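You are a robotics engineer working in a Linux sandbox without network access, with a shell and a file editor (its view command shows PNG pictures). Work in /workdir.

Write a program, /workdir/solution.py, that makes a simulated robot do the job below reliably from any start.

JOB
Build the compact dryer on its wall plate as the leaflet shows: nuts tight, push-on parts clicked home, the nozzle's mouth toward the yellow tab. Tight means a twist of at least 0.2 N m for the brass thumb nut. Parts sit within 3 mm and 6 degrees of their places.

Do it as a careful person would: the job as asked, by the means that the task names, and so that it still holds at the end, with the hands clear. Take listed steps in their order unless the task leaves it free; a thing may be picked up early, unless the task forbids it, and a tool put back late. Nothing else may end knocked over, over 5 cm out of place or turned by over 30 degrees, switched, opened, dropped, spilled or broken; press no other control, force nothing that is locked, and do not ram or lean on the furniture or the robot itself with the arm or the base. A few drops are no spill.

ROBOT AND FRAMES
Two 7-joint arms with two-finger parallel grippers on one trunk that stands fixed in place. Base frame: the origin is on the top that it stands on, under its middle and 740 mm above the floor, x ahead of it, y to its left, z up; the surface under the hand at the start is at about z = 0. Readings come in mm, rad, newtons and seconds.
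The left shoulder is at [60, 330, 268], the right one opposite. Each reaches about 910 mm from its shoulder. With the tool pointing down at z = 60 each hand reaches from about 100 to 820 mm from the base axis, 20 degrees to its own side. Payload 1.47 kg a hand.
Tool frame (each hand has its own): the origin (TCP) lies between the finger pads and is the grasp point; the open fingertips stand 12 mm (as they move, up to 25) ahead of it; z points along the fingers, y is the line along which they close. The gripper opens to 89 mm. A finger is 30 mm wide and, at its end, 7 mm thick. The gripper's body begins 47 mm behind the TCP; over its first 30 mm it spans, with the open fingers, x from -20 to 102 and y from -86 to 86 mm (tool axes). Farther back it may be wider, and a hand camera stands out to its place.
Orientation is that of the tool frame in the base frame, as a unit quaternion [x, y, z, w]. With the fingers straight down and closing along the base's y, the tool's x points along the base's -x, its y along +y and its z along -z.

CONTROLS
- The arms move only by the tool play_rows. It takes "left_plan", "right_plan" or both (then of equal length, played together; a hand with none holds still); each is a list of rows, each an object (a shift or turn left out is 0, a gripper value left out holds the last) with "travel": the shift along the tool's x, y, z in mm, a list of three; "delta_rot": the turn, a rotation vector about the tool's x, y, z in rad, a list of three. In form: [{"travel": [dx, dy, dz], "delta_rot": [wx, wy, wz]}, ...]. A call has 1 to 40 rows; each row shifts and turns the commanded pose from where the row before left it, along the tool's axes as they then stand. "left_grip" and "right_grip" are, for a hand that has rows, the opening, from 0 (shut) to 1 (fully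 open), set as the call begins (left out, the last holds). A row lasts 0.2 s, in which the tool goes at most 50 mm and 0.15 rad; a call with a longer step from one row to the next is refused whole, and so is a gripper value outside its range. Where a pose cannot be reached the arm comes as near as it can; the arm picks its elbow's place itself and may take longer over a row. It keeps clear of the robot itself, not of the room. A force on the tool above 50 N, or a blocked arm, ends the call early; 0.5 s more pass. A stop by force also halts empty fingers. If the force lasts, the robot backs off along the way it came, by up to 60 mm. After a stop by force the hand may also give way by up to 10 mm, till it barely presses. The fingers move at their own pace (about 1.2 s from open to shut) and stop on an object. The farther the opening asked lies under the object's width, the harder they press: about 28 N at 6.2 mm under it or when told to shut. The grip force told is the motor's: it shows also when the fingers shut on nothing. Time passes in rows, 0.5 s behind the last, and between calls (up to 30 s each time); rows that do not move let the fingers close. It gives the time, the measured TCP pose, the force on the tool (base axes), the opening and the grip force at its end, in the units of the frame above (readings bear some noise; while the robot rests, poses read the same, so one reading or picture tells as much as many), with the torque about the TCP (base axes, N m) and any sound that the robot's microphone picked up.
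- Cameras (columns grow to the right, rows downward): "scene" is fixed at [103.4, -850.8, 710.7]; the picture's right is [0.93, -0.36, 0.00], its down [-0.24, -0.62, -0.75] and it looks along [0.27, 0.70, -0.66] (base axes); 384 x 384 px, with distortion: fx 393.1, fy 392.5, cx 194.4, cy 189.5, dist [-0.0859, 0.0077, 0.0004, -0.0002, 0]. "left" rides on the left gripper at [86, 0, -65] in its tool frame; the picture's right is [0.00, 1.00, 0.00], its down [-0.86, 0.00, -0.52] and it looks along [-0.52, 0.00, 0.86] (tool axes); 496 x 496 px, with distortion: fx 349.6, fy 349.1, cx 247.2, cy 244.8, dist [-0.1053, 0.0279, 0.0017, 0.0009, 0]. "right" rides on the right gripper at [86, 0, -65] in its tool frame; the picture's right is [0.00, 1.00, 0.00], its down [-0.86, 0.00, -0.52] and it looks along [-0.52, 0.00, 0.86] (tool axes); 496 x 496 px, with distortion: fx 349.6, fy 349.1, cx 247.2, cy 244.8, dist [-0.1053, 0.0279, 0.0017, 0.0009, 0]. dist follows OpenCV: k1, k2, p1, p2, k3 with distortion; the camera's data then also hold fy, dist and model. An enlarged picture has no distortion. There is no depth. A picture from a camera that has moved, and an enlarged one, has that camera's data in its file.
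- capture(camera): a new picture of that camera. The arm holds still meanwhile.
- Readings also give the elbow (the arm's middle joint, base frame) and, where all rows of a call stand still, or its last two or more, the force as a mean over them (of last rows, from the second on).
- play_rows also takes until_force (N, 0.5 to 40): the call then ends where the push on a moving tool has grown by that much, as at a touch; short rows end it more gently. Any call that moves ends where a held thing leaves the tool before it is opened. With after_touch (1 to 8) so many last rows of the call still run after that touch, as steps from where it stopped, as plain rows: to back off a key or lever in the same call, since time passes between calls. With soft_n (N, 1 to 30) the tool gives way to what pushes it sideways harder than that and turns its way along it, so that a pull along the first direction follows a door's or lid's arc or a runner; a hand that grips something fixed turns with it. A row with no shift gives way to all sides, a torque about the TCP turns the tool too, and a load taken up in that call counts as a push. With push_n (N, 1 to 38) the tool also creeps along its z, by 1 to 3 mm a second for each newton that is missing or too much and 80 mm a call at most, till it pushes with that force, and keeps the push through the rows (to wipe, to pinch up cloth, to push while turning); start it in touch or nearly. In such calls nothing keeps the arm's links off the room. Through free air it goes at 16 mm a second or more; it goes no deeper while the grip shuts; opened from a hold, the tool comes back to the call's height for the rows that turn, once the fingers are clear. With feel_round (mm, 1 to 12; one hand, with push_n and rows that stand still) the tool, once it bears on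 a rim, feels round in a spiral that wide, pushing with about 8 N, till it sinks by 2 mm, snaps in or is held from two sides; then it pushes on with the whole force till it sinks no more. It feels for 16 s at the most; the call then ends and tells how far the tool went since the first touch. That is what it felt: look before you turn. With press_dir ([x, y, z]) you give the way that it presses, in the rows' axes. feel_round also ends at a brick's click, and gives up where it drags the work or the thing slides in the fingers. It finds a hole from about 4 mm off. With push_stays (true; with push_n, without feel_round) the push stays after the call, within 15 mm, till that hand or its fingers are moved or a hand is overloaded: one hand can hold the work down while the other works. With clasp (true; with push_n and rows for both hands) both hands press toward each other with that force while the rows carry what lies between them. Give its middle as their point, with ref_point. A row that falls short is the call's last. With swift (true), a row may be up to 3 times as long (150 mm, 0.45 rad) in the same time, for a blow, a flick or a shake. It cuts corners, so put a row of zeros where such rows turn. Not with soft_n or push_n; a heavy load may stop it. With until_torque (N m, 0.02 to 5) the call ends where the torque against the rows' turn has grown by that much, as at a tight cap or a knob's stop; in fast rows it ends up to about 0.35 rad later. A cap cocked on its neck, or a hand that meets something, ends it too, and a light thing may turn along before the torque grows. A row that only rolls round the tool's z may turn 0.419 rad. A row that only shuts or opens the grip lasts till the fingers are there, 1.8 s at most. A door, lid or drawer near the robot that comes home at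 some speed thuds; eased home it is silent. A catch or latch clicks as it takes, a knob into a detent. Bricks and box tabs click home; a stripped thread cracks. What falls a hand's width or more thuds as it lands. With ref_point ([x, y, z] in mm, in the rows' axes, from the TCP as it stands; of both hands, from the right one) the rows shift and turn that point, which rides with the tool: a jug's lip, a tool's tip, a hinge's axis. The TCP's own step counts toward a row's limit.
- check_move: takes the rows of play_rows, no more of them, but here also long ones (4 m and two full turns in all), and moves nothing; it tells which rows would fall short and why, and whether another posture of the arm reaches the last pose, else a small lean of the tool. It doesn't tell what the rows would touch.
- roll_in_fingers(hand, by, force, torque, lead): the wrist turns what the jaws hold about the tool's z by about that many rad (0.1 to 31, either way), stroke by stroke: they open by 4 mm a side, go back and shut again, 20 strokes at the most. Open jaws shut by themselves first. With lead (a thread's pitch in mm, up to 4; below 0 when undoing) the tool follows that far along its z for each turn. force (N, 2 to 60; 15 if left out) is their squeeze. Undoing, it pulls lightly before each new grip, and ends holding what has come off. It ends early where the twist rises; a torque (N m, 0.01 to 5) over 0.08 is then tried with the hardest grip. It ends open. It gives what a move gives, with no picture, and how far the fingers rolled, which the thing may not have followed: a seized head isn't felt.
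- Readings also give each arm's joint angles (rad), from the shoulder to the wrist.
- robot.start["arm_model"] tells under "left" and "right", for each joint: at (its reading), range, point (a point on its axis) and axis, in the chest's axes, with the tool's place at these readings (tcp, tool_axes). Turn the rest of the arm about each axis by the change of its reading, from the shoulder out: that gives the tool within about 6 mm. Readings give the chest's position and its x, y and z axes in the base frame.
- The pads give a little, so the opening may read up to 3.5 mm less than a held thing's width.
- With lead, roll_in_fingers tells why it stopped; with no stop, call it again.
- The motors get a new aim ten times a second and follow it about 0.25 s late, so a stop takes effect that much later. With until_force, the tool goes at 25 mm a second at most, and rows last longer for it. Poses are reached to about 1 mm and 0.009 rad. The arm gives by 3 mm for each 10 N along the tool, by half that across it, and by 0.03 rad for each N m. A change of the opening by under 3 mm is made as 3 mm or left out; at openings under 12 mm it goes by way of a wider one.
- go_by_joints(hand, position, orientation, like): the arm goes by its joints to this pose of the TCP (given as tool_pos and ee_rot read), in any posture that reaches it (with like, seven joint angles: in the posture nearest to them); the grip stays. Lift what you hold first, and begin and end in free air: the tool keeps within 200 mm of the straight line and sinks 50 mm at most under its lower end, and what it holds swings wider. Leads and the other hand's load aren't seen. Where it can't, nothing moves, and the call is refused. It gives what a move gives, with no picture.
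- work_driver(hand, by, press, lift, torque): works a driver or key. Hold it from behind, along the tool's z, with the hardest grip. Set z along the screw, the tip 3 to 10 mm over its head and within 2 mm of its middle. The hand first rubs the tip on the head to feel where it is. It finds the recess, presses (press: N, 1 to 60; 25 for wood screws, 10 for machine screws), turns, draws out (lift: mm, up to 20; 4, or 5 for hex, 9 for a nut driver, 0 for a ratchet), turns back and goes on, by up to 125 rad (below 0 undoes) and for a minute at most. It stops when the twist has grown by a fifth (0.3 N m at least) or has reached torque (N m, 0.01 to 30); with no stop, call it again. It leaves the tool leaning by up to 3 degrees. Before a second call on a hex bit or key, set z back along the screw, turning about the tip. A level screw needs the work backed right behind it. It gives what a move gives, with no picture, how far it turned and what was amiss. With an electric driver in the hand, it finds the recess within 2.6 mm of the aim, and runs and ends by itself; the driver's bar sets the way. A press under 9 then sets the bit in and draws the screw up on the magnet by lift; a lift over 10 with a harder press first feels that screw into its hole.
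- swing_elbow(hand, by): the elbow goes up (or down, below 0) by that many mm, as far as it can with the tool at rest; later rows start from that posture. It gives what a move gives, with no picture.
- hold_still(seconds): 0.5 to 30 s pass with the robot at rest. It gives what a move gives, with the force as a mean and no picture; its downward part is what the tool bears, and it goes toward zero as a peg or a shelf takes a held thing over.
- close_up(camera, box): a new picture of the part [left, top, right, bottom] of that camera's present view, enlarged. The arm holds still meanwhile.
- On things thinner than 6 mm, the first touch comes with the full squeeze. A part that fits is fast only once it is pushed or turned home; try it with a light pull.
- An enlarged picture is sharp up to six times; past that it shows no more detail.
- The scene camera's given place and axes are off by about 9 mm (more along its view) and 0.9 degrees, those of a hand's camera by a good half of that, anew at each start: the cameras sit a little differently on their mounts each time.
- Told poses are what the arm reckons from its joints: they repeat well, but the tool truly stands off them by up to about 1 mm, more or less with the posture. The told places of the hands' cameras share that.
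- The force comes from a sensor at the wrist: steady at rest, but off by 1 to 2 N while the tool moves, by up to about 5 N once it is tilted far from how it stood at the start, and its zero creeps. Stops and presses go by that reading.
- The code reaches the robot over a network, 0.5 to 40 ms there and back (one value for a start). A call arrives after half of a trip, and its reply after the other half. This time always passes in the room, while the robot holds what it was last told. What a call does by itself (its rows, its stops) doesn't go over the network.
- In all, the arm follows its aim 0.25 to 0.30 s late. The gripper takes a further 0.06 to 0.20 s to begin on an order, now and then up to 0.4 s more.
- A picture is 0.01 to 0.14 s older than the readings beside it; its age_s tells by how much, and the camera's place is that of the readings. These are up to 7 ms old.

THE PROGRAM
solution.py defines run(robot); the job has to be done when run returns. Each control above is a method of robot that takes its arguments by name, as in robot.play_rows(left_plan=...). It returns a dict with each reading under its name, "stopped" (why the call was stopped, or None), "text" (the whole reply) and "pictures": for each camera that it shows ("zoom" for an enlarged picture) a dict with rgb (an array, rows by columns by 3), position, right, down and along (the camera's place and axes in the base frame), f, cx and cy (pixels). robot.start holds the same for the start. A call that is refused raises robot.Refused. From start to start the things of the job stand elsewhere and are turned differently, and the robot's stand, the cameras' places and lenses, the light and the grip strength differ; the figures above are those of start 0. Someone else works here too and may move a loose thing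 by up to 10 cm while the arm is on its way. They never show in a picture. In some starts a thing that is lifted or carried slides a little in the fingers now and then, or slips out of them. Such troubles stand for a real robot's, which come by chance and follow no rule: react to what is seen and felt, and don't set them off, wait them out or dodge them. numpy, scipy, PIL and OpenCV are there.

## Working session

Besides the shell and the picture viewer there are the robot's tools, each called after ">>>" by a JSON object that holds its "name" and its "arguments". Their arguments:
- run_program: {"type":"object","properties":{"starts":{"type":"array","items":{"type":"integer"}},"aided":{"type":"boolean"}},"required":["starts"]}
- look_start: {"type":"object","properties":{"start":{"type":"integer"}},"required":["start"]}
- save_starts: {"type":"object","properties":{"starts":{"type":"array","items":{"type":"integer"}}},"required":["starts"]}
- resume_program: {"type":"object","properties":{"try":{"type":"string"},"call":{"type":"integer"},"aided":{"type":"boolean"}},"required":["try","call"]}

Start 0 reads:
time_s: 0.0
left_tool_pos: [386.6, 61.3, 304.9]
left_ee_rot: [0.0, 1.0, 0.0, 0.0]
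left_wrist_force: [0.0, 0.0, 0.0]
left_torque: [0.0, 0.0, 0.0]
left_gripper_width: 88.7
left_grip_force: 0.2
left_joint angles: [0.805, -0.192, -0.106, 2.023, -0.021, 1.309, -2.435]
left_elbow: [60.7, 337.1, 565.9]
right_tool_pos: [439.1, -437.7, 269.2]
right_ee_rot: [-0.001, 1.0, 0.0, 0.0]
right_wrist_force: [0.0, 0.0, 0.0]
right_torque: [0.0, 0.0, 0.0]
right_gripper_width: 88.7
right_grip_force: 0.1
right_joint angles: [-1.203, -0.419, 0.796, 2.199, 0.311, 1.258, 2.592]
right_elbow: [63.8, -236.0, 551.0]
chest position: [0.0, 0.1, 268.0]
chest axes: [[1.0, 0.0004, 0.0], [-0.0004, 1.0, 0.0], [0.0, 0.0, 1.0]]
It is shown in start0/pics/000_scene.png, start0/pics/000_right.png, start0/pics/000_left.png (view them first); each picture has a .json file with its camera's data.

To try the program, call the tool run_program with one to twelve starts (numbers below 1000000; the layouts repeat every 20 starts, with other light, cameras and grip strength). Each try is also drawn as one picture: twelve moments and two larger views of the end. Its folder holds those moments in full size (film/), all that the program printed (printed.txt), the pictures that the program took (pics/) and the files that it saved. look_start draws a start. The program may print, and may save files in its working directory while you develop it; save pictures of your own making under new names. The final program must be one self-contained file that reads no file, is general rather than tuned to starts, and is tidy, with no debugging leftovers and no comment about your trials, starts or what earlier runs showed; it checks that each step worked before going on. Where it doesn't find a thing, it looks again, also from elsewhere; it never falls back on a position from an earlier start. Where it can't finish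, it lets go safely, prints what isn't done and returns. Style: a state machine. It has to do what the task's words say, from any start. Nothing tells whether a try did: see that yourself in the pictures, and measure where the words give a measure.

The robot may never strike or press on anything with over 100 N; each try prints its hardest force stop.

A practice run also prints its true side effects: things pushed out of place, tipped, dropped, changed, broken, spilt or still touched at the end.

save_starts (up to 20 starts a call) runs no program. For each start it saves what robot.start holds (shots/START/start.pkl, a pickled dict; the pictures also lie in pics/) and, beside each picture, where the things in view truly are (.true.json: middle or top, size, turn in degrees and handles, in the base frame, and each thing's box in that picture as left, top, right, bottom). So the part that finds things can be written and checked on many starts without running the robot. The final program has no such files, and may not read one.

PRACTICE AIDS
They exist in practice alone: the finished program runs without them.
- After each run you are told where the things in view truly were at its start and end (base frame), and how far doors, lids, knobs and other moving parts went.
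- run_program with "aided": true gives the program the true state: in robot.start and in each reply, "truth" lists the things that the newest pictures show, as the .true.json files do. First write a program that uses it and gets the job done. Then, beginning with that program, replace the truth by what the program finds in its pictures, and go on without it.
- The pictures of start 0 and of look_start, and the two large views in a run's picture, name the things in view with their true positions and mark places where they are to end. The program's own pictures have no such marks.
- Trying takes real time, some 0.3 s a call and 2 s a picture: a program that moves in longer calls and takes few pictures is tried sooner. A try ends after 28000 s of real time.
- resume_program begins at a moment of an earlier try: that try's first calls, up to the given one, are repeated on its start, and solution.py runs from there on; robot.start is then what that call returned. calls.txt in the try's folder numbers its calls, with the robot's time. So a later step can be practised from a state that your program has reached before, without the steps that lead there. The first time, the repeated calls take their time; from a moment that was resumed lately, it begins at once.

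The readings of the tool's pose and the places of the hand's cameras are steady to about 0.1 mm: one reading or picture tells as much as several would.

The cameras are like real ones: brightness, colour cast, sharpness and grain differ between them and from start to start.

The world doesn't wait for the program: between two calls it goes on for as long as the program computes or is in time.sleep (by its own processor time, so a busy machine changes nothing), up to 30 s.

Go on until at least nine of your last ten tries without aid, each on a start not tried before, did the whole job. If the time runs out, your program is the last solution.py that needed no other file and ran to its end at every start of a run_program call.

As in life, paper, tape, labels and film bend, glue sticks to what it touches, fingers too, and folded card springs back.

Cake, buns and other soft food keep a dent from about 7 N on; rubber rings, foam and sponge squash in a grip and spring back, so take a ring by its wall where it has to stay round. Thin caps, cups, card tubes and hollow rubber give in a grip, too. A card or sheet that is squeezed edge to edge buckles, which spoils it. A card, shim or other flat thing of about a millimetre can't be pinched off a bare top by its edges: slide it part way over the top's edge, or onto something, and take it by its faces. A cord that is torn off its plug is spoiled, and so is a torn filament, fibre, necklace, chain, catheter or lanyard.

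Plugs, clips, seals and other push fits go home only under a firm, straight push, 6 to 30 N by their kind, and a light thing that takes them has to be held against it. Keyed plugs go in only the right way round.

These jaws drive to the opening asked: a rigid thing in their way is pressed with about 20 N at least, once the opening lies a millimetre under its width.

```bash
cd /workdir; ls -laR . | head -50; cat start0/pics/*.json; nproc; free -g; python3 -c "import cv2, scipy, numpy; print(cv2.__version__, scipy.__version__, numpy.__version__)"; pip list 2>/dev/null
```

```text
.:
total 16
drwxr-xr-x  4 agent agent 4096 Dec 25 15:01 .
drwxr-xr-x 22 root  root  4096 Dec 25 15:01 ..
drwxr-xr-x  2 agent agent 4096 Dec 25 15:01 pics
drwxr-xr-x  3 agent agent 4096 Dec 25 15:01 start0

./pics:
total 8
drwxr-xr-x 2 agent agent 4096 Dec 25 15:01 .
drwxr-xr-x 4 agent agent 4096 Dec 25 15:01 ..

./start0:
total 12
drwxr-xr-x 3 agent agent 4096 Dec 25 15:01 .
drwxr-xr-x 4 agent agent 4096 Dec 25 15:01 ..
drwxr-xr-x 2 agent agent 4096 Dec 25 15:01 pics

./start0/pics:
total 972
drwxr-xr-x 2 agent agent   4096 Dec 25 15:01 .
drwxr-xr-x 3 agent agent   4096 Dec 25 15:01 ..
-rw-r--r-- 1 agent agent    270 Jan  1  1970 000_left.json
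-rw-r--r-- 1 agent agent 358284 Jan  1  1970 000_left.png
-rw-r--r-- 1 agent agent    268 Jan  1  1970 000_right.json
-rw-r--r-- 1 agent agent 364761 Jan  1  1970 000_right.png
-rw-r--r-- 1 agent agent    273 Jan  1  1970 000_scene.json
-rw-r--r-- 1 agent agent 242502 Jan  1  1970 000_scene.png
{"position": [300.3, 60.7, 369.4], "right": [-0.0004, 1.0, 0.0011], "down": [0.8554, -0.0003, 0.5181], "along": [0.5181, 0.0012, -0.8554], "f": 349.6, "cx": 247.2, "cy": 244.8, "fy": 349.1, "dist": [-0.1053, 0.0279, 0.0017, 0.0009, 0], "model": "radial", "age_s": 0.125}{"position": [352.2, -438.2, 333.3], "right": [-0.0007, 1.0, 0.0007], "down": [0.855, 0.0003, 0.5186], "along": [0.5186, 0.001, -0.855], "f": 349.6, "cx": 247.2, "cy": 244.8, "fy": 349.1, "dist": [-0.1053, 0.0279, 0.0017, 0.0009, 0], "model": "radial", "age_s": 0.113}{"position": [103.4, -850.8, 710.7], "right": [0.9325, -0.3613, 0.0], "down": [-0.2401, -0.6197, -0.7472], "along": [0.27, 0.6967, -0.6646], "f": 393.1, "cx": 194.4, "cy": 189.5, "fy": 392.5, "dist": [-0.0859, 0.0077, 0.0004, -0.0002, 0], "model": "radial", "age_s": 0.122}2
               total        used        free      shared  buff/cache   available
Mem:               3           0           3           0           0           3
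Swap:              0           0           0
4.12.0 1.16.1 2.3.5
```

View /workdir/start0/pics/000_scene.png

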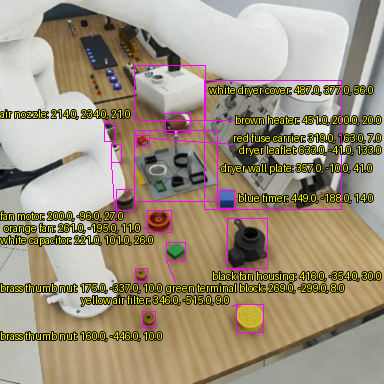

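View /workdir/start0/pics/000_right.png

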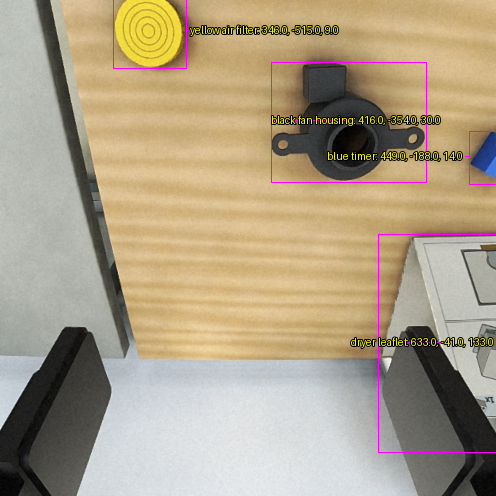

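View /workdir/start0/pics/000_left.png

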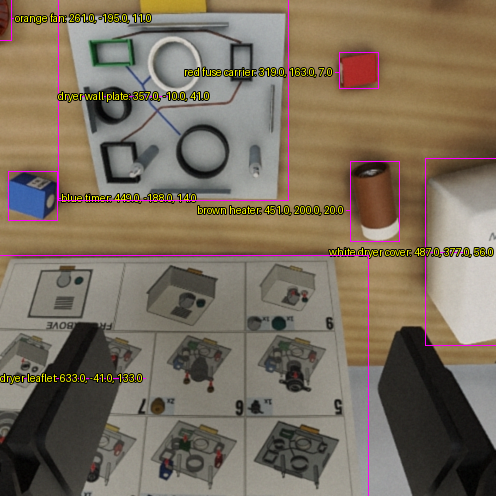

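>>> {"name": "save_starts", "arguments": {"starts": [0,1,2,3,4,5,6,7,8,9,10,11,12,13,14,15,16,17,18,19]}}

```text
shots/0: start.pkl, pics/000_scene.true.json, pics/000_right.true.json, pics/000_left.true.json
shots/1: start.pkl, pics/000_scene.true.json, pics/000_right.true.json, pics/000_left.true.json
shots/2: start.pkl, pics/000_scene.true.json, pics/000_right.true.json, pics/000_left.true.json
shots/3: start.pkl, pics/000_scene.true.json, pics/000_right.true.json, pics/000_left.true.json
shots/4: start.pkl, pics/000_scene.true.json, pics/000_right.true.json, pics/000_left.true.json
shots/5: start.pkl, pics/000_scene.true.json, pics/000_right.true.json, pics/000_left.true.json
shots/6: start.pkl, pics/000_scene.true.json, pics/000_right.true.json, pics/000_left.true.json
shots/7: start.pkl, pics/000_scene.true.json, pics/000_right.true.json, pics/000_left.true.json
shots/8: start.pkl, pics/000_scene.true.json, pics/000_right.true.json, pics/000_left.true.json
shots/9: start.pkl, pics/000_scene.true.json, pics/000_right.true.json, pics/000_left.true.json
shots/10: start.pkl, pics/000_scene.true.json, pics/000_right.true.json, pics/000_left.true.json
shots/11: start.pkl, pics/000_scene.true.json, pics/000_right.true.json, pics/000_left.true.json
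shots/12: start.pkl, pics/000_scene.true.json, pics/000_right.true.json, pics/000_left.true.json
shots/13: start.pkl, pics/000_scene.true.json, pics/000_right.true.json, pics/000_left.true.json
shots/14: start.pkl, pics/000_scene.true.json, pics/000_right.true.json, pics/000_left.true.json
shots/15: start.pkl, pics/000_scene.true.json, pics/000_right.true.json, pics/000_left.true.json
shots/16: start.pkl, pics/000_scene.true.json, pics/000_right.true.json, pics/000_left.true.json
shots/17: start.pkl, pics/000_scene.true.json, pics/000_right.true.json, pics/000_left.true.json
shots/18: start.pkl, pics/000_scene.true.json, pics/000_right.true.json, pics/000_left.true.json
shots/19: start.pkl, pics/000_scene.true.json, pics/000_right.true.json, pics/000_left.true.json
```

>>> {"name": "look_start", "arguments": {"start": 1}}

```text
time_s: 0.0
left_tool_pos: [385.8, -62.5, 324.3]
left_ee_rot: [0.0, 1.0, 0.0, 0.0]
left_wrist_force: [0.0, 0.0, 0.0]
left_torque: [0.0, 0.0, 0.0]
left_gripper_width: 88.7
left_grip_force: 0.0
left_joint angles: [0.792, 0.108, 0.093, 1.635, -0.009, 1.398, -2.257]
left_elbow: [114.9, 267.0, 553.8]
right_tool_pos: [186.6, -710.1, 285.1]
right_ee_rot: [0.0, 1.0, 0.0, 0.0]
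right_wrist_force: [0.0, 0.0, 0.0]
right_torque: [0.0, 0.0, 0.0]
right_gripper_width: 88.7
right_grip_force: 0.0
right_joint angles: [-1.23, -0.262, -0.017, 2.149, -0.005, 1.255, 1.895]
right_elbow: [51.0, -307.2, 565.0]
chest position: [-0.0, -0.2, 268.2]
chest axes: [[1.0, 0.0004, 0.0], [-0.0004, 1.0, 0.0], [0.0, 0.0, 1.0]]
pictures: runs/002_start1/pics/000_scene.png, runs/002_start1/pics/000_right.png, runs/002_start1/pics/000_left.png
```

```bash
cd /workdir; ls -R shots/0; python3 - <<'E'
import pickle, json
s=pickle.load(open('shots/0/start.pkl','rb'))
for k,v in s.items():
    if k=='pictures':
        for c,p in v.items():
            print(c,{a:(b.shape if hasattr(b,'shape') and a=='rgb' else b) for a,b in p.items()})
    else: print(k,repr(v))
E
cat shots/0/pics/000_scene.true.json
```

```text
shots/0:
pics
start.pkl

shots/0/pics:
000_left.json
000_left.png
000_left.true.json
000_right.json
000_right.png
000_right.true.json
000_scene.json
000_scene.png
000_scene.true.json
stopped None
text 'time_s: 0.0\nleft_tool_pos: [386.6, 61.3, 304.9]\nleft_ee_rot: [0.0, 1.0, 0.0, 0.0]\nleft_wrist_force: [0.0, 0.0, 0.0]\nleft_torque: [0.0, 0.0, 0.0]\nleft_gripper_width: 88.7\nleft_grip_force: 0.2\nleft_joint angles: [0.805, -0.192, -0.106, 2.023, -0.021, 1.309, -2.435]\nleft_elbow: [60.7, 337.1, 565.9]\nright_tool_pos: [439.1, -437.7, 269.2]\nright_ee_rot: [-0.001, 1.0, 0.0, 0.0]\nright_wrist_force: [0.0, 0.0, 0.0]\nright_torque: [0.0, 0.0, 0.0]\nright_gripper_width: 88.7\nright_grip_force: 0.1\nright_joint angles: [-1.203, -0.419, 0.796, 2.199, 0.311, 1.258, 2.592]\nright_elbow: [63.8, -236.0, 551.0]\nchest position: [0.0, 0.1, 268.0]\nchest axes: [[1.0, 0.0004, 0.0], [-0.0004, 1.0, 0.0], [0.0, 0.0, 1.0]]'
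time_s 0.0
left_tool_pos [386.6, 61.3, 304.9]
left_ee_rot [0.0, 1.0, 0.0, 0.0]
left_wrist_force [0.0, 0.0, 0.0]
left_torque [0.0, 0.0, 0.0]
left_gripper_width 88.7
left_grip_force 0.2
left_joint angles [0.805, -0.192, -0.106, 2.023, -0.021, 1.309, -2.435]
left_elbow [60.7, 337.1, 565.9]
right_tool_pos [439.1, -437.7, 269.2]
right_ee_rot [-0.001, 1.0, 0.0, 0.0]
right_wrist_force [0.0, 0.0, 0.0]
right_torque [0.0, 0.0, 0.0]
right_gripper_width 88.7
right_grip_force 0.1
right_joint angles [-1.203, -0.419, 0.796, 2.199, 0.311, 1.258, 2.592]
right_elbow [63.8, -236.0, 551.0]
chest position [0.0, 0.1, 268.0]
chest axes [[1.0, 0.0004, 0.0], [-0.0004, 1.0, 0.0], [0.0, 0.0, 1.0]]
scene {'position': array([ 103.4, -850.8,  710.7]), 'right': array([ 0.9325, -0.3613,  0.    ]), 'down': array([-0.2401, -0.6197, -0.7472]), 'along': array([ 0.27  ,  0.6967, -0.6646]), 'f': 393.1, 'cx': 194.4, 'cy': 189.5, 'fy': 392.5, 'dist': array([-0.0859,  0.0077,  0.0004, -0.0002,  0.    ]), 'model': 'radial', 'age_s': 0.122, 'rgb': (384, 384, 3)}
right {'position': array([ 352.2, -438.2,  333.3]), 'right': array([-7.e-04,  1.e+00,  7.e-04]), 'down': array([8.550e-01, 3.000e-04, 5.186e-01]), 'along': array([ 0.5186,  0.001 , -0.855 ]), 'f': 349.6, 'cx': 247.2, 'cy': 244.8, 'fy': 349.1, 'dist': array([-0.1053,  0.0279,  0.0017,  0.0009,  0.    ]), 'model': 'radial', 'age_s': 0.113, 'rgb': (496, 496, 3)}
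left {'position': array([300.3,  60.7, 369.4]), 'right': array([-4.0e-04,  1.0e+00,  1.1e-03]), 'down': array([ 8.554e-01, -3.000e-04,  5.181e-01]), 'along': array([ 0.5181,  0.0012, -0.8554]), 'f': 349.6, 'cx': 247.2, 'cy': 244.8, 'fy': 349.1, 'dist': array([-0.1053,  0.0279,  0.0017,  0.0009,  0.    ]), 'model': 'radial', 'age_s': 0.125, 'rgb': (496, 496, 3)}
arm_model {'left': {'at': [0.8046, -0.19164, -0.10559, 2.02353, -0.02059, 1.30882, -2.43526], 'range': [[-3.05433, 3.05433], [-2.02458, 2.05949], [-3.05433, 3.05433], [-0.05236, 3.15905], [-3.05433, 3.05433], [-1.65806, 3.10669], [-3.05433, 3.05433]], 'point': [[60.0, 330.0, 0.0], [60.0, 330.0, 0.0], [21.3, 370.2, 287.7], [60.8, 337.1, 297.6], [328.8, 110.6, 283.7], [328.8, 110.6, 283.7], [386.6, 61.3, 186.7]], 'axis': [[0.0, 0.0, -1.0], [0.7205, 0.6934, 0.0], [0.1321, -0.1372, -0.9817], [0.6448, 0.7641, -0.0201], [-0.7348, 0.6269, 0.259], [0.649, 0.7608, -0.0001], [0.0001, 0.0001, 1.0]], 'slides': [False, False, False, False, False, False, False], 'tcp': [386.6, 61.3, 36.9], 'tool_axes': [[-1.0, -0.0001, 0.0001], [-0.0001, 1.0, -0.0001], [-0.0001, -0.0001, -1.0]]}, 'right': {'at': [-1.20183, -0.41923, 0.79639, 2.19877, 0.30997, 1.25873, 2.59251], 'range': [[-3.05433, 3.05433], [-2.02458, 2.05949], [-3.05433, 3.05433], [-0.05236, 3.15905], [-3.05433, 3.05433], [-1.65806, 3.10669], [-3.05433, 3.05433]], 'point': [[60.0, -330.0, 0.0], [60.0, -330.0, 0.0], [17.0, -218.8, 267.7], [64.1, -236.5, 282.6], [373.9, -398.2, 247.9], [373.9, -398.2, 247.9], [438.8, -437.9, 151.0]], 'axis': [[0.0, 0.0, 1.0], [0.9327, 0.3606, 0.0], [-0.1468, 0.3796, 0.9134], [0.4168, 0.8612, -0.2909], [0.8121, -0.4966, -0.3064], [0.5215, 0.8533, -0.0005], [0.0002, -0.0008, -1.0]], 'slides': [False, False, False, False, False, False, False], 'tcp':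 [438.8, -438.0, 1.2], 'tool_axes': [[-1.0, -0.0006, -0.0002], [-0.0006, 1.0, -0.0008], [0.0002, -0.0008, -1.0]]}}
{"time_s": 0.0, "things": [{"name": "white capacitor", "centre": [221.0, 101.0, 26.0], "size": [27.0, 27.0, 52.0], "yaw": 28.0, "tilt": 0, "foot_top_z": [0.0, 52.0], "box": [111, 144, 121, 162]}, {"name": "fan motor", "centre": [200.0, -96.0, 27.0], "size": [46.0, 46.0, 53.0], "yaw": -135.0, "tilt": 0, "foot_top_z": [0.0, 53.0], "box": [116, 189, 134, 210]}, {"name": "black fan housing", "centre": [416.0, -354.0, 30.0], "size": [127.0, 92.0, 60.0], "yaw": -86.0, "tilt": 0, "foot_top_z": [0.0, 60.0], "box": [227, 218, 267, 268]}, {"name": "blue timer", "centre": [449.0, -188.0, 14.0], "size": [28.0, 36.0, 42.0], "yaw": -110.0, "tilt": 90, "foot_top_z": [0.0, 28.0], "box": [219, 190, 234, 208]}, {"name": "green terminal block", "centre": [269.0, -299.0, 8.0], "size": [32.0, 16.0, 28.0], "yaw": -158.0, "tilt": 90, "foot_top_z": [0.0, 16.0], "box": [166, 242, 185, 260]}, {"name": "red fuse carrier", "centre": [319.0, 163.0, 7.0], "size": [14.0, 26.0, 32.0], "yaw": 101.0, "tilt": 90, "foot_top_z": [0.0, 14.0], "box": [136, 135, 149, 146]}, {"name": "orange fan", "centre": [261.0, -195.0, 11.0], "size": [56.0, 56.0, 22.0], "yaw": 77.0, "tilt": 0, "foot_top_z": [0.0, 22.0], "box": [147, 210, 171, 232]}, {"name": "brass thumb nut", "centre": [160.0, -446.0, 10.0], "size": [25.0, 25.0, 20.0], "yaw": -14.0, "tilt": 0, "foot_top_z": [0.0, 20.0], "box": [142, 311, 155, 326]}, {"name": "brass thumb nut", "centre": [175.0, -337.0, 10.0], "size": [25.0, 25.0, 20.0], "yaw": -63.0, "tilt": 0, "foot_top_z": [0.0, 20.0], "box": [135, 268, 147, 281]}, {"name": "yellow air filter", "centre": [346.0, -515.0, 9.0], "size": [53.0, 53.0, 18.0], "yaw": 54.0, "tilt": 0, "foot_top_z":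 [0.0, 18.0], "box": [236, 304, 263, 332]}, {"name": "brown heater", "centre": [451.0, 200.0, 20.0], "size": [40.0, 40.0, 78.0], "yaw": 18.0, "tilt": 90, "foot_top_z": [0.0, 40.0], "box": [165, 113, 190, 133]}, {"name": "white dryer cover", "centre": [487.0, 377.0, 56.0], "size": [195.0, 175.0, 112.0], "yaw": -75.0, "tilt": 0, "foot_top_z": [0.0, 112.0], "box": [134, 65, 205, 120]}, {"name": "air nozzle", "centre": [214.0, 234.0, 21.0], "size": [54.0, 64.0, 42.0], "yaw": 109.0, "tilt": 0, "foot_top_z": [0.0, 42.0], "box": [104, 123, 115, 141]}, {"name": "dryer wall plate", "centre": [357.0, -10.0, 41.0], "size": [204.0, 200.0, 82.0], "yaw": -90.0, "tilt": 0, "foot_top_z": [0.0, 82.0], "box": [134, 130, 217, 201]}, {"name": "dryer leaflet", "centre": [633.0, -41.0, 133.0], "size": [420.0, 193.0, 265.0], "yaw": -88.0, "tilt": 0, "foot_top_z": [0.0, 265.0], "box": [204, 80, 341, 209]}]}
```

View /workdir/runs/002_start1/pics/000_scene.png

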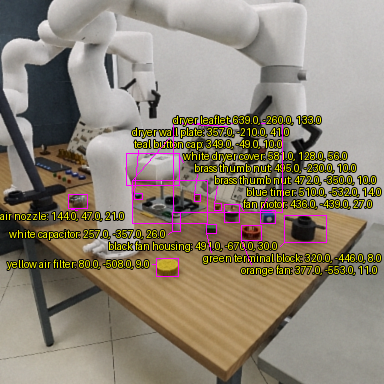

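```bash
cd /workdir; python3 - <<'E'
import pickle, json
for i in range(20):
    s=pickle.load(open(f'shots/{i}/start.pkl','rb'))
    th={}
    for c in ['scene','left','right']:
        for t in json.load(open(f'shots/{i}/pics/000_{c}.true.json'))['things']:
            th[(t['name'],tuple(t['centre']))]=t
    print('---',i,s['left_tool_pos'],s['right_tool_pos'],s['pictures']['scene']['position'],s['chest position'])
    for k in sorted(th):
        t=th[k]; print('  ',t['name'],[int(v) for v in t['centre']],[int(v) for v in t['size']],int(t['yaw']),t['tilt'],{a:b for a,b in t.items() if a not in('name','centre','size','yaw','tilt','box','foot_top_z')} or '')
E
```

```text
--- 0 [386.6, 61.3, 304.9] [439.1, -437.7, 269.2] [ 103.4 -850.8  710.7] [0.0, 0.1, 268.0]
   air nozzle [214, 234, 21] [54, 64, 42] 109 0 
   black fan housing [416, -354, 30] [127, 92, 60] -86 0 
   blue timer [449, -188, 14] [28, 36, 42] -110 90 
   brass thumb nut [160, -446, 10] [25, 25, 20] -14 0 
   brass thumb nut [175, -337, 10] [25, 25, 20] -63 0 
   brown heater [451, 200, 20] [40, 40, 78] 18 90 
   dryer leaflet [633, -41, 133] [420, 193, 265] -88 0 
   dryer wall plate [357, -10, 41] [204, 200, 82] -90 0 
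   fan motor [200, -96, 27] [46, 46, 53] -135 0 
   green terminal block [269, -299, 8] [32, 16, 28] -158 90 
   orange fan [261, -195, 11] [56, 56, 22] 77 0 
   red fuse carrier [319, 163, 7] [14, 26, 32] 101 90 
   white capacitor [221, 101, 26] [27, 27, 52] 28 0 
   white dryer cover [487, 377, 56] [195, 175, 112] -75 0 
   yellow air filter [346, -515, 9] [53, 53, 18] 54 0 
--- 1 [385.8, -62.5, 324.3] [186.6, -710.1, 285.1] [ -359.5 -1007.7   432. ] [-0.0, -0.2, 268.2]
   air nozzle [144, 47, 21] [54, 64, 42] -74 0 
   black fan housing [491, -670, 30] [127, 92, 60] 95 0 
   blue timer [510, -532, 14] [28, 36, 42] 47 90 
   brass thumb nut [472, -350, 10] [25, 25, 20] -34 0 
   brass thumb nut [495, -230, 10] [25, 25, 20] -161 0 
   dryer leaflet [639, -260, 133] [420, 193, 265] -90 0 
   dryer wall plate [357, -210, 41] [204, 200, 82] -90 0 
   fan motor [436, -439, 27] [46, 46, 53] -138 0 
   green terminal block [320, -446, 8] [32, 16, 28] -50 90 
   orange fan [377, -553, 11] [56, 56, 22] -173 0 
   red fuse carrier [356, 15, 7] [14, 26, 32] 145 90 
   teal button cap [349, -49, 10] [28, 28, 19] -164 0 
   white capacitor [257, -357, 26] [27, 27, 52] -9 0 
   white dryer cover [581, 128, 56] [195, 175, 112] -166 0 
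   yellow air filter [80, -508, 9] [53, 53, 18] -159 0 
--- 2 [391.0, 247.6, 315.1] [377.1, -108.6, 300.1] [  40.7 -924.6  439.5] [0.0, 0.0, 268.0]
   air nozzle [258, 437, 21] [54, 64, 42] 157 0 
   black fan housing [473, -244, 30] [127, 92, 60] 88 0 
   blue timer [454, -125, 14] [28, 36, 42] -93 90 
   brass thumb nut [499, 49, 10] [25, 25, 20] 143 0 
   brass thumb nut [500, -341, 10] [25, 25, 20] -91 0 
   brown heater [432, 261, 39] [40, 40, 78] -81 0 
   dryer leaflet [641, -31, 133] [420, 193, 265] -90 0 
   dryer wall plate [357, 40, 41] [204, 200, 82] -90 0 
   fan motor [424, -439, 27] [46, 46, 53] -150 0 
   green terminal block [236, -229, 8] [32, 16, 28] 67 90 
   red fuse carrier [186, 235, 7] [14, 26, 32] 7 90 
   teal button cap [325, 179, 10] [28, 28, 19] -92 0 
   white capacitor [511, 184, 26] [27, 27, 52] -77 0 
   white dryer cover [480, 430, 56] [195, 175, 112] 126 0 
   yellow air filter [356, -208, 9] [53, 53, 18] 71 0 
--- 3 [387.2, 57.7, 340.5] [497.0, -434.8, 262.4] [ -774.8 -1440.3   611.8] [0.0, -0.0, 268.0]
   air nozzle [142, 99, 21] [54, 64, 42] -79 0 
   black fan housing [398, -322, 30] [127, 92, 60] -84 0 
   blue timer [108, -9, 14] [28, 36, 42] -86 90 
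   brass thumb nut [74, -109, 10] [25, 25, 20] 7 0 
   brass thumb nut [91, -187, 10] [25, 25, 20] 179 0 
   brown heater [280, 388, 20] [40, 40, 78] -85 90 
   dryer leaflet [589, -60, 133] [420, 193, 265] -90 0 
   dryer wall plate [307, -10, 41] [204, 200, 82] -90 0 
   fan motor [484, -474, 27] [46, 46, 53] -146 0 
   green terminal block [393, -493, 8] [32, 16, 28] -43 90 
   orange fan [212, -339, 11] [56, 56, 22] -167 0 
   red fuse carrier [311, 139, 7] [14, 26, 32] 127 90 
   teal button cap [401, 173, 10] [28, 28, 19] 16 0 
   white capacitor [463, 4, 26] [27, 27, 52] -5 0 
   white dryer cover [447, 320, 56] [195, 175, 112] -5 0 
   yellow air filter [268, -199, 9] [53, 53, 18] 32 0 
--- 4 [371.0, 125.9, 327.3] [390.3, -248.7, 340.5] [  39.7 -221.2 1081.6] [0.1, -0.0, 268.3]
   air nozzle [203, 378, 21] [54, 64, 42] 142 0 
   black fan housing [425, -208, 30] [127, 92, 60] 4 0 
   blue timer [483, -56, 14] [28, 36, 42] -81 90 
   brass thumb nut [169, -102, 10] [25, 25, 20] 30 0 
   brass thumb nut [380, -76, 10] [25, 25, 20] -41 0 
   brown heater [502, 205, 20] [40, 40, 78] 177 90 
   dryer leaflet [645, 63, 133] [420, 193, 265] -90 0 
   dryer wall plate [357, 90, 41] [204, 200, 82] -90 0 
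   fan motor [158, 31, 27] [46, 46, 53] 1 0 
   green terminal block [237, -62, 8] [32, 16, 28] -157 90 
   orange fan [298, -161, 11] [56, 56, 22] -27 0 
   red fuse carrier [559, 444, 7] [14, 26, 32] 130 90 
   teal button cap [247, 254, 10] [28, 28, 19] -22 0 
   white capacitor [185, -217, 26] [27, 27, 52] -143 0 
   white dryer cover [397, 353, 56] [195, 175, 112] -87 0 
   yellow air filter [524, -310, 9] [53, 53, 18] -67 0 
--- 5 [378.7, 99.5, 338.3] [390.8, -247.8, 284.0] [  19.3 -836.1  442. ] [0.1, -0.2, 268.0]
   air nozzle [275, 277, 21] [54, 64, 42] 147 0 
   black fan housing [464, -250, 30] [127, 92, 60] -90 0 
   blue timer [179, 38, 14] [28, 36, 42] -4 90 
   brass thumb nut [165, -223, 10] [25, 25, 20] 64 0 
   brass thumb nut [440, -353, 10] [25, 25, 20] 36 0 
   brown heater [429, 200, 20] [40, 40, 78] 156 90 
   dryer leaflet [642, 38, 133] [420, 193, 265] -88 0 
   dryer wall plate [357, 40, 41] [204, 200, 82] -90 0 
   green terminal block [480, -124, 8] [32, 16, 28] 92 90 
   orange fan [359, -211, 11] [56, 56, 22] -38 0 
   teal button cap [505, 130, 10] [28, 28, 19] 103 0 
   white capacitor [360, -114, 26] [27, 27, 52] -167 0 
   white dryer cover [516, 421, 56] [195, 175, 112] 143 0 
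   yellow air filter [233, -364, 9] [53, 53, 18] -162 0 
--- 6 [423.3, 187.1, 284.3] [450.2, -106.0, 258.3] [  19.8 1102.1  445.3] [0.0, -0.1, 268.2]
   air nozzle [333, 355, 21] [54, 64, 42] -91 0 
   black fan housing [424, -195, 30] [127, 92, 60] -94 0 
   blue timer [333, 21, 14] [28, 36, 42] -173 90 
   brass thumb nut [193, -115, 10] [25, 25, 20] 48 0 
   brass thumb nut [400, 2, 10] [25, 25, 20] 152 0 
   brown heater [639, 410, 20] [40, 40, 78] 15 90 
   dryer leaflet [649, 155, 133] [420, 193, 265] -90 0 
   dryer wall plate [357, 190, 41] [204, 200, 82] -90 0 
   fan motor [134, 85, 27] [46, 46, 53] 68 0 
   green terminal block [511, 183, 8] [32, 16, 28] -95 90 
   orange fan [328, -142, 11] [56, 56, 22] -180 0 
   red fuse carrier [324, 415, 7] [14, 26, 32] -15 90 
   teal button cap [197, 381, 10] [28, 28, 19] -7 0 
   white capacitor [245, 10, 26] [27, 27, 52] -171 0 
   white dryer cover [442, 586, 56] [195, 175, 112] 173 0 
   yellow air filter [267, -282, 9] [53, 53, 18] -156 0 
--- 7 [523.2, 305.7, 251.7] [458.2, -59.3, 253.8] [-164.2 1370.   601.2] [0.1, -0.0, 267.9]
   air nozzle [250, 487, 21] [54, 64, 42] -104 0 
   black fan housing [502, -92, 30] [127, 92, 60] -104 0 
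   brass thumb nut [419, 15, 10] [25, 25, 20] 165 0 
   brass thumb nut [433, -213, 10] [25, 25, 20] -17 0 
   brown heater [436, 332, 20] [40, 40, 78] -109 90 
   dryer leaflet [620, 218, 133] [420, 193, 265] -89 0 
   dryer wall plate [357, 190, 41] [204, 200, 82] -90 0 
   fan motor [254, -82, 27] [46, 46, 53] 17 0 
   orange fan [339, -24, 11] [56, 56, 22] 115 0 
   red fuse carrier [207, 182, 7] [14, 26, 32] -116 90 
   teal button cap [340, 389, 10] [28, 28, 19] -50 0 
   white capacitor [202, 98, 26] [27, 27, 52] 1 0 
   white dryer cover [461, 577, 56] [195, 175, 112] -3 0 
   yellow air filter [320, -290, 9] [53, 53, 18] -90 0 
--- 8 [369.1, 279.0, 322.9] [446.5, -121.1, 266.5] [  -7.7  188.5 1186. ] [-0.1, -0.0, 268.1]
   air nozzle [178, 463, 21] [54, 64, 42] 87 0 
   black fan housing [506, -280, 30] [127, 92, 60] 85 0 
   blue timer [448, -68, 14] [28, 36, 42] 80 90 
   brass thumb nut [364, -120, 10] [25, 25, 20] -116 0 
   brass thumb nut [531, -381, 10] [25, 25, 20] 50 0 
   brown heater [393, 264, 20] [40, 40, 78] -132 90 
   dryer leaflet [649, 35, 133] [420, 193, 265] -90 0 
   dryer wall plate [357, 90, 41] [204, 200, 82] -90 0 
   fan motor [371, -275, 27] [46, 46, 53] 140 0 
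   green terminal block [304, -82, 8] [32, 16, 28] 30 90 
   orange fan [289, -163, 11] [56, 56, 22] 133 0 
   red fuse carrier [104, 233, 7] [14, 26, 32] 123 90 
   teal button cap [519, 237, 10] [28, 28, 19] 25 0 
   white capacitor [208, 68, 26] [27, 27, 52] 143 0 
   white dryer cover [461, 462, 56] [195, 175, 112] 128 0 
   yellow air filter [152, -110, 9] [53, 53, 18] -149 0 
--- 9 [387.5, -56.3, 329.1] [451.1, -489.4, 319.2] [-193.5 -879.6  411.3] [-0.0, -0.0, 268.0]
   air nozzle [142, 164, 21] [54, 64, 42] -36 0 
   black fan housing [570, -461, 30] [127, 92, 60] -92 0 
   blue timer [378, -302, 14] [28, 36, 42] 132 90 
   brass thumb nut [430, -360, 10] [25, 25, 20] -101 0 
   brown heater [480, 83, 20] [40, 40, 78] -155 90 
   dryer leaflet [639, -160, 133] [420, 193, 265] -90 0 
   dryer wall plate [357, -110, 41] [204, 200, 82] -90 0 
   fan motor [235, -287, 27] [46, 46, 53] -97 0 
   green terminal block [194, -358, 8] [32, 16, 28] 15 90 
   orange fan [400, -456, 11] [56, 56, 22] -9 0 
   teal button cap [308, 114, 10] [28, 28, 19] 129 0 
   white capacitor [508, -122, 26] [27, 27, 52] -151 0 
   white dryer cover [482, 283, 56] [195, 175, 112] 40 0 
   yellow air filter [291, -418, 9] [53, 53, 18] 100 0 
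--- 10 [438.3, 148.4, 243.6] [416.3, -201.4, 304.1] [  13.2 -257.1 1139.4] [-0.1, -0.0, 268.0]
   air nozzle [177, 407, 21] [54, 64, 42] 91 0 
   black fan housing [467, -335, 30] [127, 92, 60] 171 0 
   blue timer [142, -36, 14] [28, 36, 42] -175 90 
   brass thumb nut [127, 102, 10] [25, 25, 20] -147 0 
   brass thumb nut [337, -73, 10] [25, 25, 20] -32 0 
   brown heater [442, 337, 20] [40, 40, 78] 177 90 
   dryer leaflet [620, 52, 133] [420, 193, 265] -90 0 
   dryer wall plate [357, 90, 41] [204, 200, 82] -90 0 
   fan motor [272, -219, 27] [46, 46, 53] 77 0 
   green terminal block [198, 96, 8] [32, 16, 28] 35 90 
   orange fan [327, -344, 11] [56, 56, 22] -118 0 
   red fuse carrier [371, 255, 7] [14, 26, 32] 109 90 
   teal button cap [232, 313, 10] [28, 28, 19] -25 0 
   white capacitor [207, -59, 26] [27, 27, 52] -94 0 
   white dryer cover [419, 505, 56] [195, 175, 112] -82 0 
   yellow air filter [370, -164, 9] [53, 53, 18] -131 0 
--- 11 [460.4, -48.3, 246.2] [429.6, -430.9, 337.6] [ -495.1 -1557.6   566.5] [0.1, 0.1, 268.0]
   air nozzle [136, 229, 21] [54, 64, 42] 168 0 
   black fan housing [480, -228, 30] [127, 92, 60] -87 0 
   blue timer [346, -171, 14] [28, 36, 42] -24 90 
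   brass thumb nut [203, -153, 10] [25, 25, 20] -71 0 
   brass thumb nut [305, -294, 10] [25, 25, 20] 87 0 
   brown heater [500, 25, 20] [40, 40, 78] -63 90 
   dryer leaflet [644, -51, 133] [420, 193, 265] -91 0 
   dryer wall plate [357, -10, 41] [204, 200, 82] -90 0 
   fan motor [427, -505, 27] [46, 46, 53] 51 0 
   green terminal block [273, -172, 8] [32, 16, 28] 26 90 
   orange fan [426, -404, 11] [56, 56, 22] 81 0 
   teal button cap [412, 134, 10] [28, 28, 19] 108 0 
   white dryer cover [516, 317, 56] [195, 175, 112] 157 0 
   yellow air filter [225, -289, 9] [53, 53, 18] -143 0 
--- 12 [389.5, -44.2, 332.2] [379.2, -492.4, 345.7] [ -250.1 -1084.9   696.7] [0.1, -0.2, 267.9]
   air nozzle [161, 200, 21] [54, 64, 42] -167 0 
   black fan housing [444, -294, 30] [127, 92, 60] -94 0 
   blue timer [374, -452, 14] [28, 36, 42] -153 90 
   brass thumb nut [218, -398, 10] [25, 25, 20] -154 0 
   brass thumb nut [618, -290, 10] [25, 25, 20] -7 0 
   brown heater [307, 175, 20] [40, 40, 78] 114 90 
   dryer leaflet [634, -20, 133] [420, 193, 265] -92 0 
   dryer wall plate [357, -10, 41] [204, 200, 82] -90 0 
   fan motor [407, -177, 27] [46, 46, 53] 112 0 
   green terminal block [550, -321, 8] [32, 16, 28] 20 90 
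   orange fan [267, -203, 11] [56, 56, 22] -40 0 
   red fuse carrier [498, 198, 7] [14, 26, 32] 98 90 
   teal button cap [492, 133, 10] [28, 28, 19] 10 0 
   white capacitor [308, -292, 26] [27, 27, 52] 127 0 
   white dryer cover [514, 340, 56] [195, 175, 112] -13 0 
   yellow air filter [294, -468, 9] [53, 53, 18] -4 0 
--- 13 [441.8, 136.9, 272.2] [435.7, -231.4, 312.5] [  50.  -168.6 1076.3] [0.0, -0.0, 268.0]
   air nozzle [421, 370, 21] [54, 64, 42] 151 0 
   black fan housing [433, -112, 30] [127, 92, 60] -121 0 
   blue timer [380, -338, 14] [28, 36, 42] 164 90 
   brass thumb nut [161, 36, 10] [25, 25, 20] -66 0 
   brass thumb nut [497, -238, 10] [25, 25, 20] 77 0 
   brown heater [266, 374, 20] [40, 40, 78] -14 90 
   dryer leaflet [635, 112, 133] [420, 193, 265] -89 0 
   dryer wall plate [357, 190, 41] [204, 200, 82] -90 0 
   fan motor [60, -118, 27] [46, 46, 53] -154 0 
   green terminal block [293, -46, 8] [32, 16, 28] 141 90 
   orange fan [469, 23, 11] [56, 56, 22] 106 0 
   teal button cap [179, 232, 10] [28, 28, 19] 122 0 
   white capacitor [419, -230, 26] [27, 27, 52] 106 0 
   white dryer cover [409, 534, 56] [195, 175, 112] -7 0 
   yellow air filter [307, -140, 9] [53, 53, 18] -11 0 
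--- 14 [372.6, 120.8, 338.1] [433.8, -230.7, 297.2] [ -81.5  127.3 1544.2] [-0.1, -0.1, 268.0]
   air nozzle [156, 203, 21] [54, 64, 42] -43 0 
   black fan housing [528, -344, 30] [127, 92, 60] 174 0 
   blue timer [378, -83, 14] [28, 36, 42] -164 90 
   brass thumb nut [194, 64, 10] [25, 25, 20] -74 0 
   brass thumb nut [387, -266, 10] [25, 25, 20] -117 0 
   brown heater [305, 254, 20] [40, 40, 78] -4 90 
   dryer leaflet [639, 40, 133] [420, 193, 265] -90 0 
   dryer wall plate [357, 90, 41] [204, 200, 82] -90 0 
   fan motor [283, -78, 27] [46, 46, 53] -5 0 
   green terminal block [467, -52, 8] [32, 16, 28] -51 90 
   orange fan [412, -168, 11] [56, 56, 22] 0 0 
   red fuse carrier [159, 278, 7] [14, 26, 32] -88 90 
   teal button cap [500, 38, 10] [28, 28, 19] -128 0 
   white capacitor [314, -144, 26] [27, 27, 52] 64 0 
   white dryer cover [295, 463, 56] [195, 175, 112] 169 0 
   yellow air filter [129, -109, 9] [53, 53, 18] 66 0 
--- 15 [407.2, 220.4, 328.5] [419.8, -195.4, 267.2] [-184.4 -133.7 1504.7] [0.1, 0.1, 268.1]
   air nozzle [221, 376, 21] [54, 64, 42] -142 0 
   black fan housing [585, -296, 30] [127, 92, 60] -154 0 
   blue timer [461, -113, 14] [28, 36, 42] -5 90 
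   brass thumb nut [121, 68, 10] [25, 25, 20] 95 0 
   brass thumb nut [217, -136, 10] [25, 25, 20] 110 0 
   brown heater [163, 210, 20] [40, 40, 78] 102 90 
   dryer leaflet [639, 40, 133] [420, 193, 265] -90 0 
   dryer wall plate [357, 90, 41] [204, 200, 82] -90 0 
   fan motor [305, -314, 27] [46, 46, 53] -116 0 
   green terminal block [88, -224, 8] [32, 16, 28] 137 90 
   orange fan [120, -3, 11] [56, 56, 22] -131 0 
   red fuse carrier [203, 26, 7] [14, 26, 32] 91 90 
   teal button cap [490, -50, 10] [28, 28, 19] 104 0 
   white capacitor [292, -126, 26] [27, 27, 52] -80 0 
   white dryer cover [516, 459, 56] [195, 175, 112] -42 0 
   yellow air filter [290, -197, 9] [53, 53, 18] -170 0 
--- 16 [386.2, 66.2, 335.6] [435.3, -430.5, 270.8] [ 62.  913.5 566.5] [0.0, -0.0, 267.9]
   air nozzle [156, 139, 21] [54, 64, 42] 166 0 
   black fan housing [468, -194, 30] [127, 92, 60] -93 0 
   blue timer [444, -87, 14] [28, 36, 42] -74 90 
   brass thumb nut [229, -68, 10] [25, 25, 20] -67 0 
   brass thumb nut [348, -316, 10] [25, 25, 20] 121 0 
   brown heater [307, 287, 20] [40, 40, 78] 76 90 
   dryer leaflet [647, -43, 133] [420, 193, 265] -91 0 
   dryer wall plate [357, 90, 41] [204, 200, 82] -90 0 
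   fan motor [117, 51, 27] [46, 46, 53] -114 0 
   green terminal block [254, -181, 8] [32, 16, 28] 143 90 
   orange fan [348, -120, 11] [56, 56, 22] 34 0 
   red fuse carrier [242, 439, 7] [14, 26, 32] -120 90 
   teal button cap [430, 259, 10] [28, 28, 19] -72 0 
   white capacitor [259, -246, 26] [27, 27, 52] 97 0 
   white dryer cover [493, 431, 56] [195, 175, 112] -83 0 
   yellow air filter [427, -389, 9] [53, 53, 18] -131 0 
--- 17 [429.7, 172.0, 289.6] [418.9, -196.8, 268.5] [  -3.3  -25.8 1183.6] [0.2, -0.1, 268.0]
   air nozzle [301, 300, 21] [54, 64, 42] 79 0 
   black fan housing [397, -189, 30] [127, 92, 60] -99 0 
   blue timer [368, -60, 14] [28, 36, 42] -141 90 
   brass thumb nut [84, -247, 10] [25, 25, 20] -34 0 
   brass thumb nut [144, 76, 10] [25, 25, 20] 101 0 
   brown heater [411, 320, 20] [40, 40, 78] -128 90 
   dryer leaflet [589, 40, 133] [420, 193, 265] -90 0 
   dryer wall plate [307, 90, 41] [204, 200, 82] -90 0 
   fan motor [67, -171, 27] [46, 46, 53] -142 0 
   green terminal block [87, -66, 8] [32, 16, 28] -142 90 
   orange fan [167, -253, 11] [56, 56, 22] -137 0 
   red fuse carrier [166, 411, 7] [14, 26, 32] 16 90 
   teal button cap [164, 162, 10] [28, 28, 19] -5 0 
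   white capacitor [452, 52, 26] [27, 27, 52] 157 0 
   white dryer cover [404, 508, 56] [195, 175, 112] 177 0 
   yellow air filter [479, -346, 9] [53, 53, 18] -22 0 
--- 18 [381.4, 89.7, 323.3] [392.9, -293.4, 276.8] [ -91.4 -219.  1135.8] [0.0, 0.1, 267.9]
   air nozzle [163, 472, 21] [54, 64, 42] -19 0 
   black fan housing [375, -268, 30] [127, 92, 60] -53 0 
   blue timer [437, -112, 21] [28, 36, 42] -98 0 
   brass thumb nut [66, -215, 10] [25, 25, 20] -18 0 
   brass thumb nut [274, -127, 10] [25, 25, 20] -162 0 
   brown heater [534, 242, 20] [40, 40, 78] 168 90 
   dryer leaflet [591, -25, 133] [420, 193, 265] -91 0 
   dryer wall plate [307, 40, 41] [204, 200, 82] -90 0 
   fan motor [239, -189, 27] [46, 46, 53] 1 0 
   green terminal block [453, 27, 8] [32, 16, 28] 47 90 
   orange fan [218, -326, 11] [56, 56, 22] -137 0 
   red fuse carrier [167, 111, 7] [14, 26, 32] -113 90 
   teal button cap [350, 240, 10] [28, 28, 19] -4 0 
   white capacitor [88, 6, 26] [27, 27, 52] 53 0 
   white dryer cover [351, 425, 56] [195, 175, 112] -5 0 
   yellow air filter [551, -346, 9] [53, 53, 18] 172 0 
--- 19 [388.7, -46.7, 317.9] [420.0, -484.5, 265.9] [ -528.6 -1523.    502.3] [-0.0, 0.0, 268.1]
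   air nozzle [122, 47, 21] [54, 64, 42] -170 0 
   black fan housing [520, -415, 30] [127, 92, 60] 177 0 
   blue timer [258, 143, 14] [28, 36, 42] 170 90 
   brass thumb nut [443, -282, 10] [25, 25, 20] 32 0 
   brown heater [431, 122, 20] [40, 40, 78] 155 90 
   dryer leaflet [593, -64, 133] [420, 193, 265] -91 0 
   dryer wall plate [307, -10, 41] [204, 200, 82] -90 0 
   fan motor [216, -246, 27] [46, 46, 53] -32 0 
   orange fan [352, -390, 11] [56, 56, 22] -138 0 
   red fuse carrier [230, 243, 7] [14, 26, 32] -148 90 
   teal button cap [325, -175, 10] [28, 28, 19] 169 0 
   white capacitor [331, -255, 26] [27, 27, 52] -74 0 
   white dryer cover [490, 289, 56] [195, 175, 112] 179 0 
   yellow air filter [231, -423, 9] [53, 53, 18] 178 0 
```

```bash
cd /workdir; python3 - <<'E'
import pickle, numpy as np
from PIL import Image
ims=[pickle.load(open(f'shots/{i}/start.pkl','rb'))['pictures']['scene']['rgb'] for i in range(20)]
print([i.shape for i in ims])
Image.fromarray(np.vstack([np.hstack(ims[r*5:r*5+5]) for r in range(4)])).save('pics/scenes.png')
E
```

```text
[(384, 384, 3), (384, 384, 3), (384, 384, 3), (384, 384, 3), (384, 384, 3), (384, 384, 3), (384, 384, 3), (384, 384, 3), (384, 384, 3), (384, 384, 3), (384, 384, 3), (384, 384, 3), (384, 384, 3), (384, 384, 3), (384, 384, 3), (384, 384, 3), (384, 384, 3), (384, 384, 3), (384, 384, 3), (384, 384, 3)]
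```

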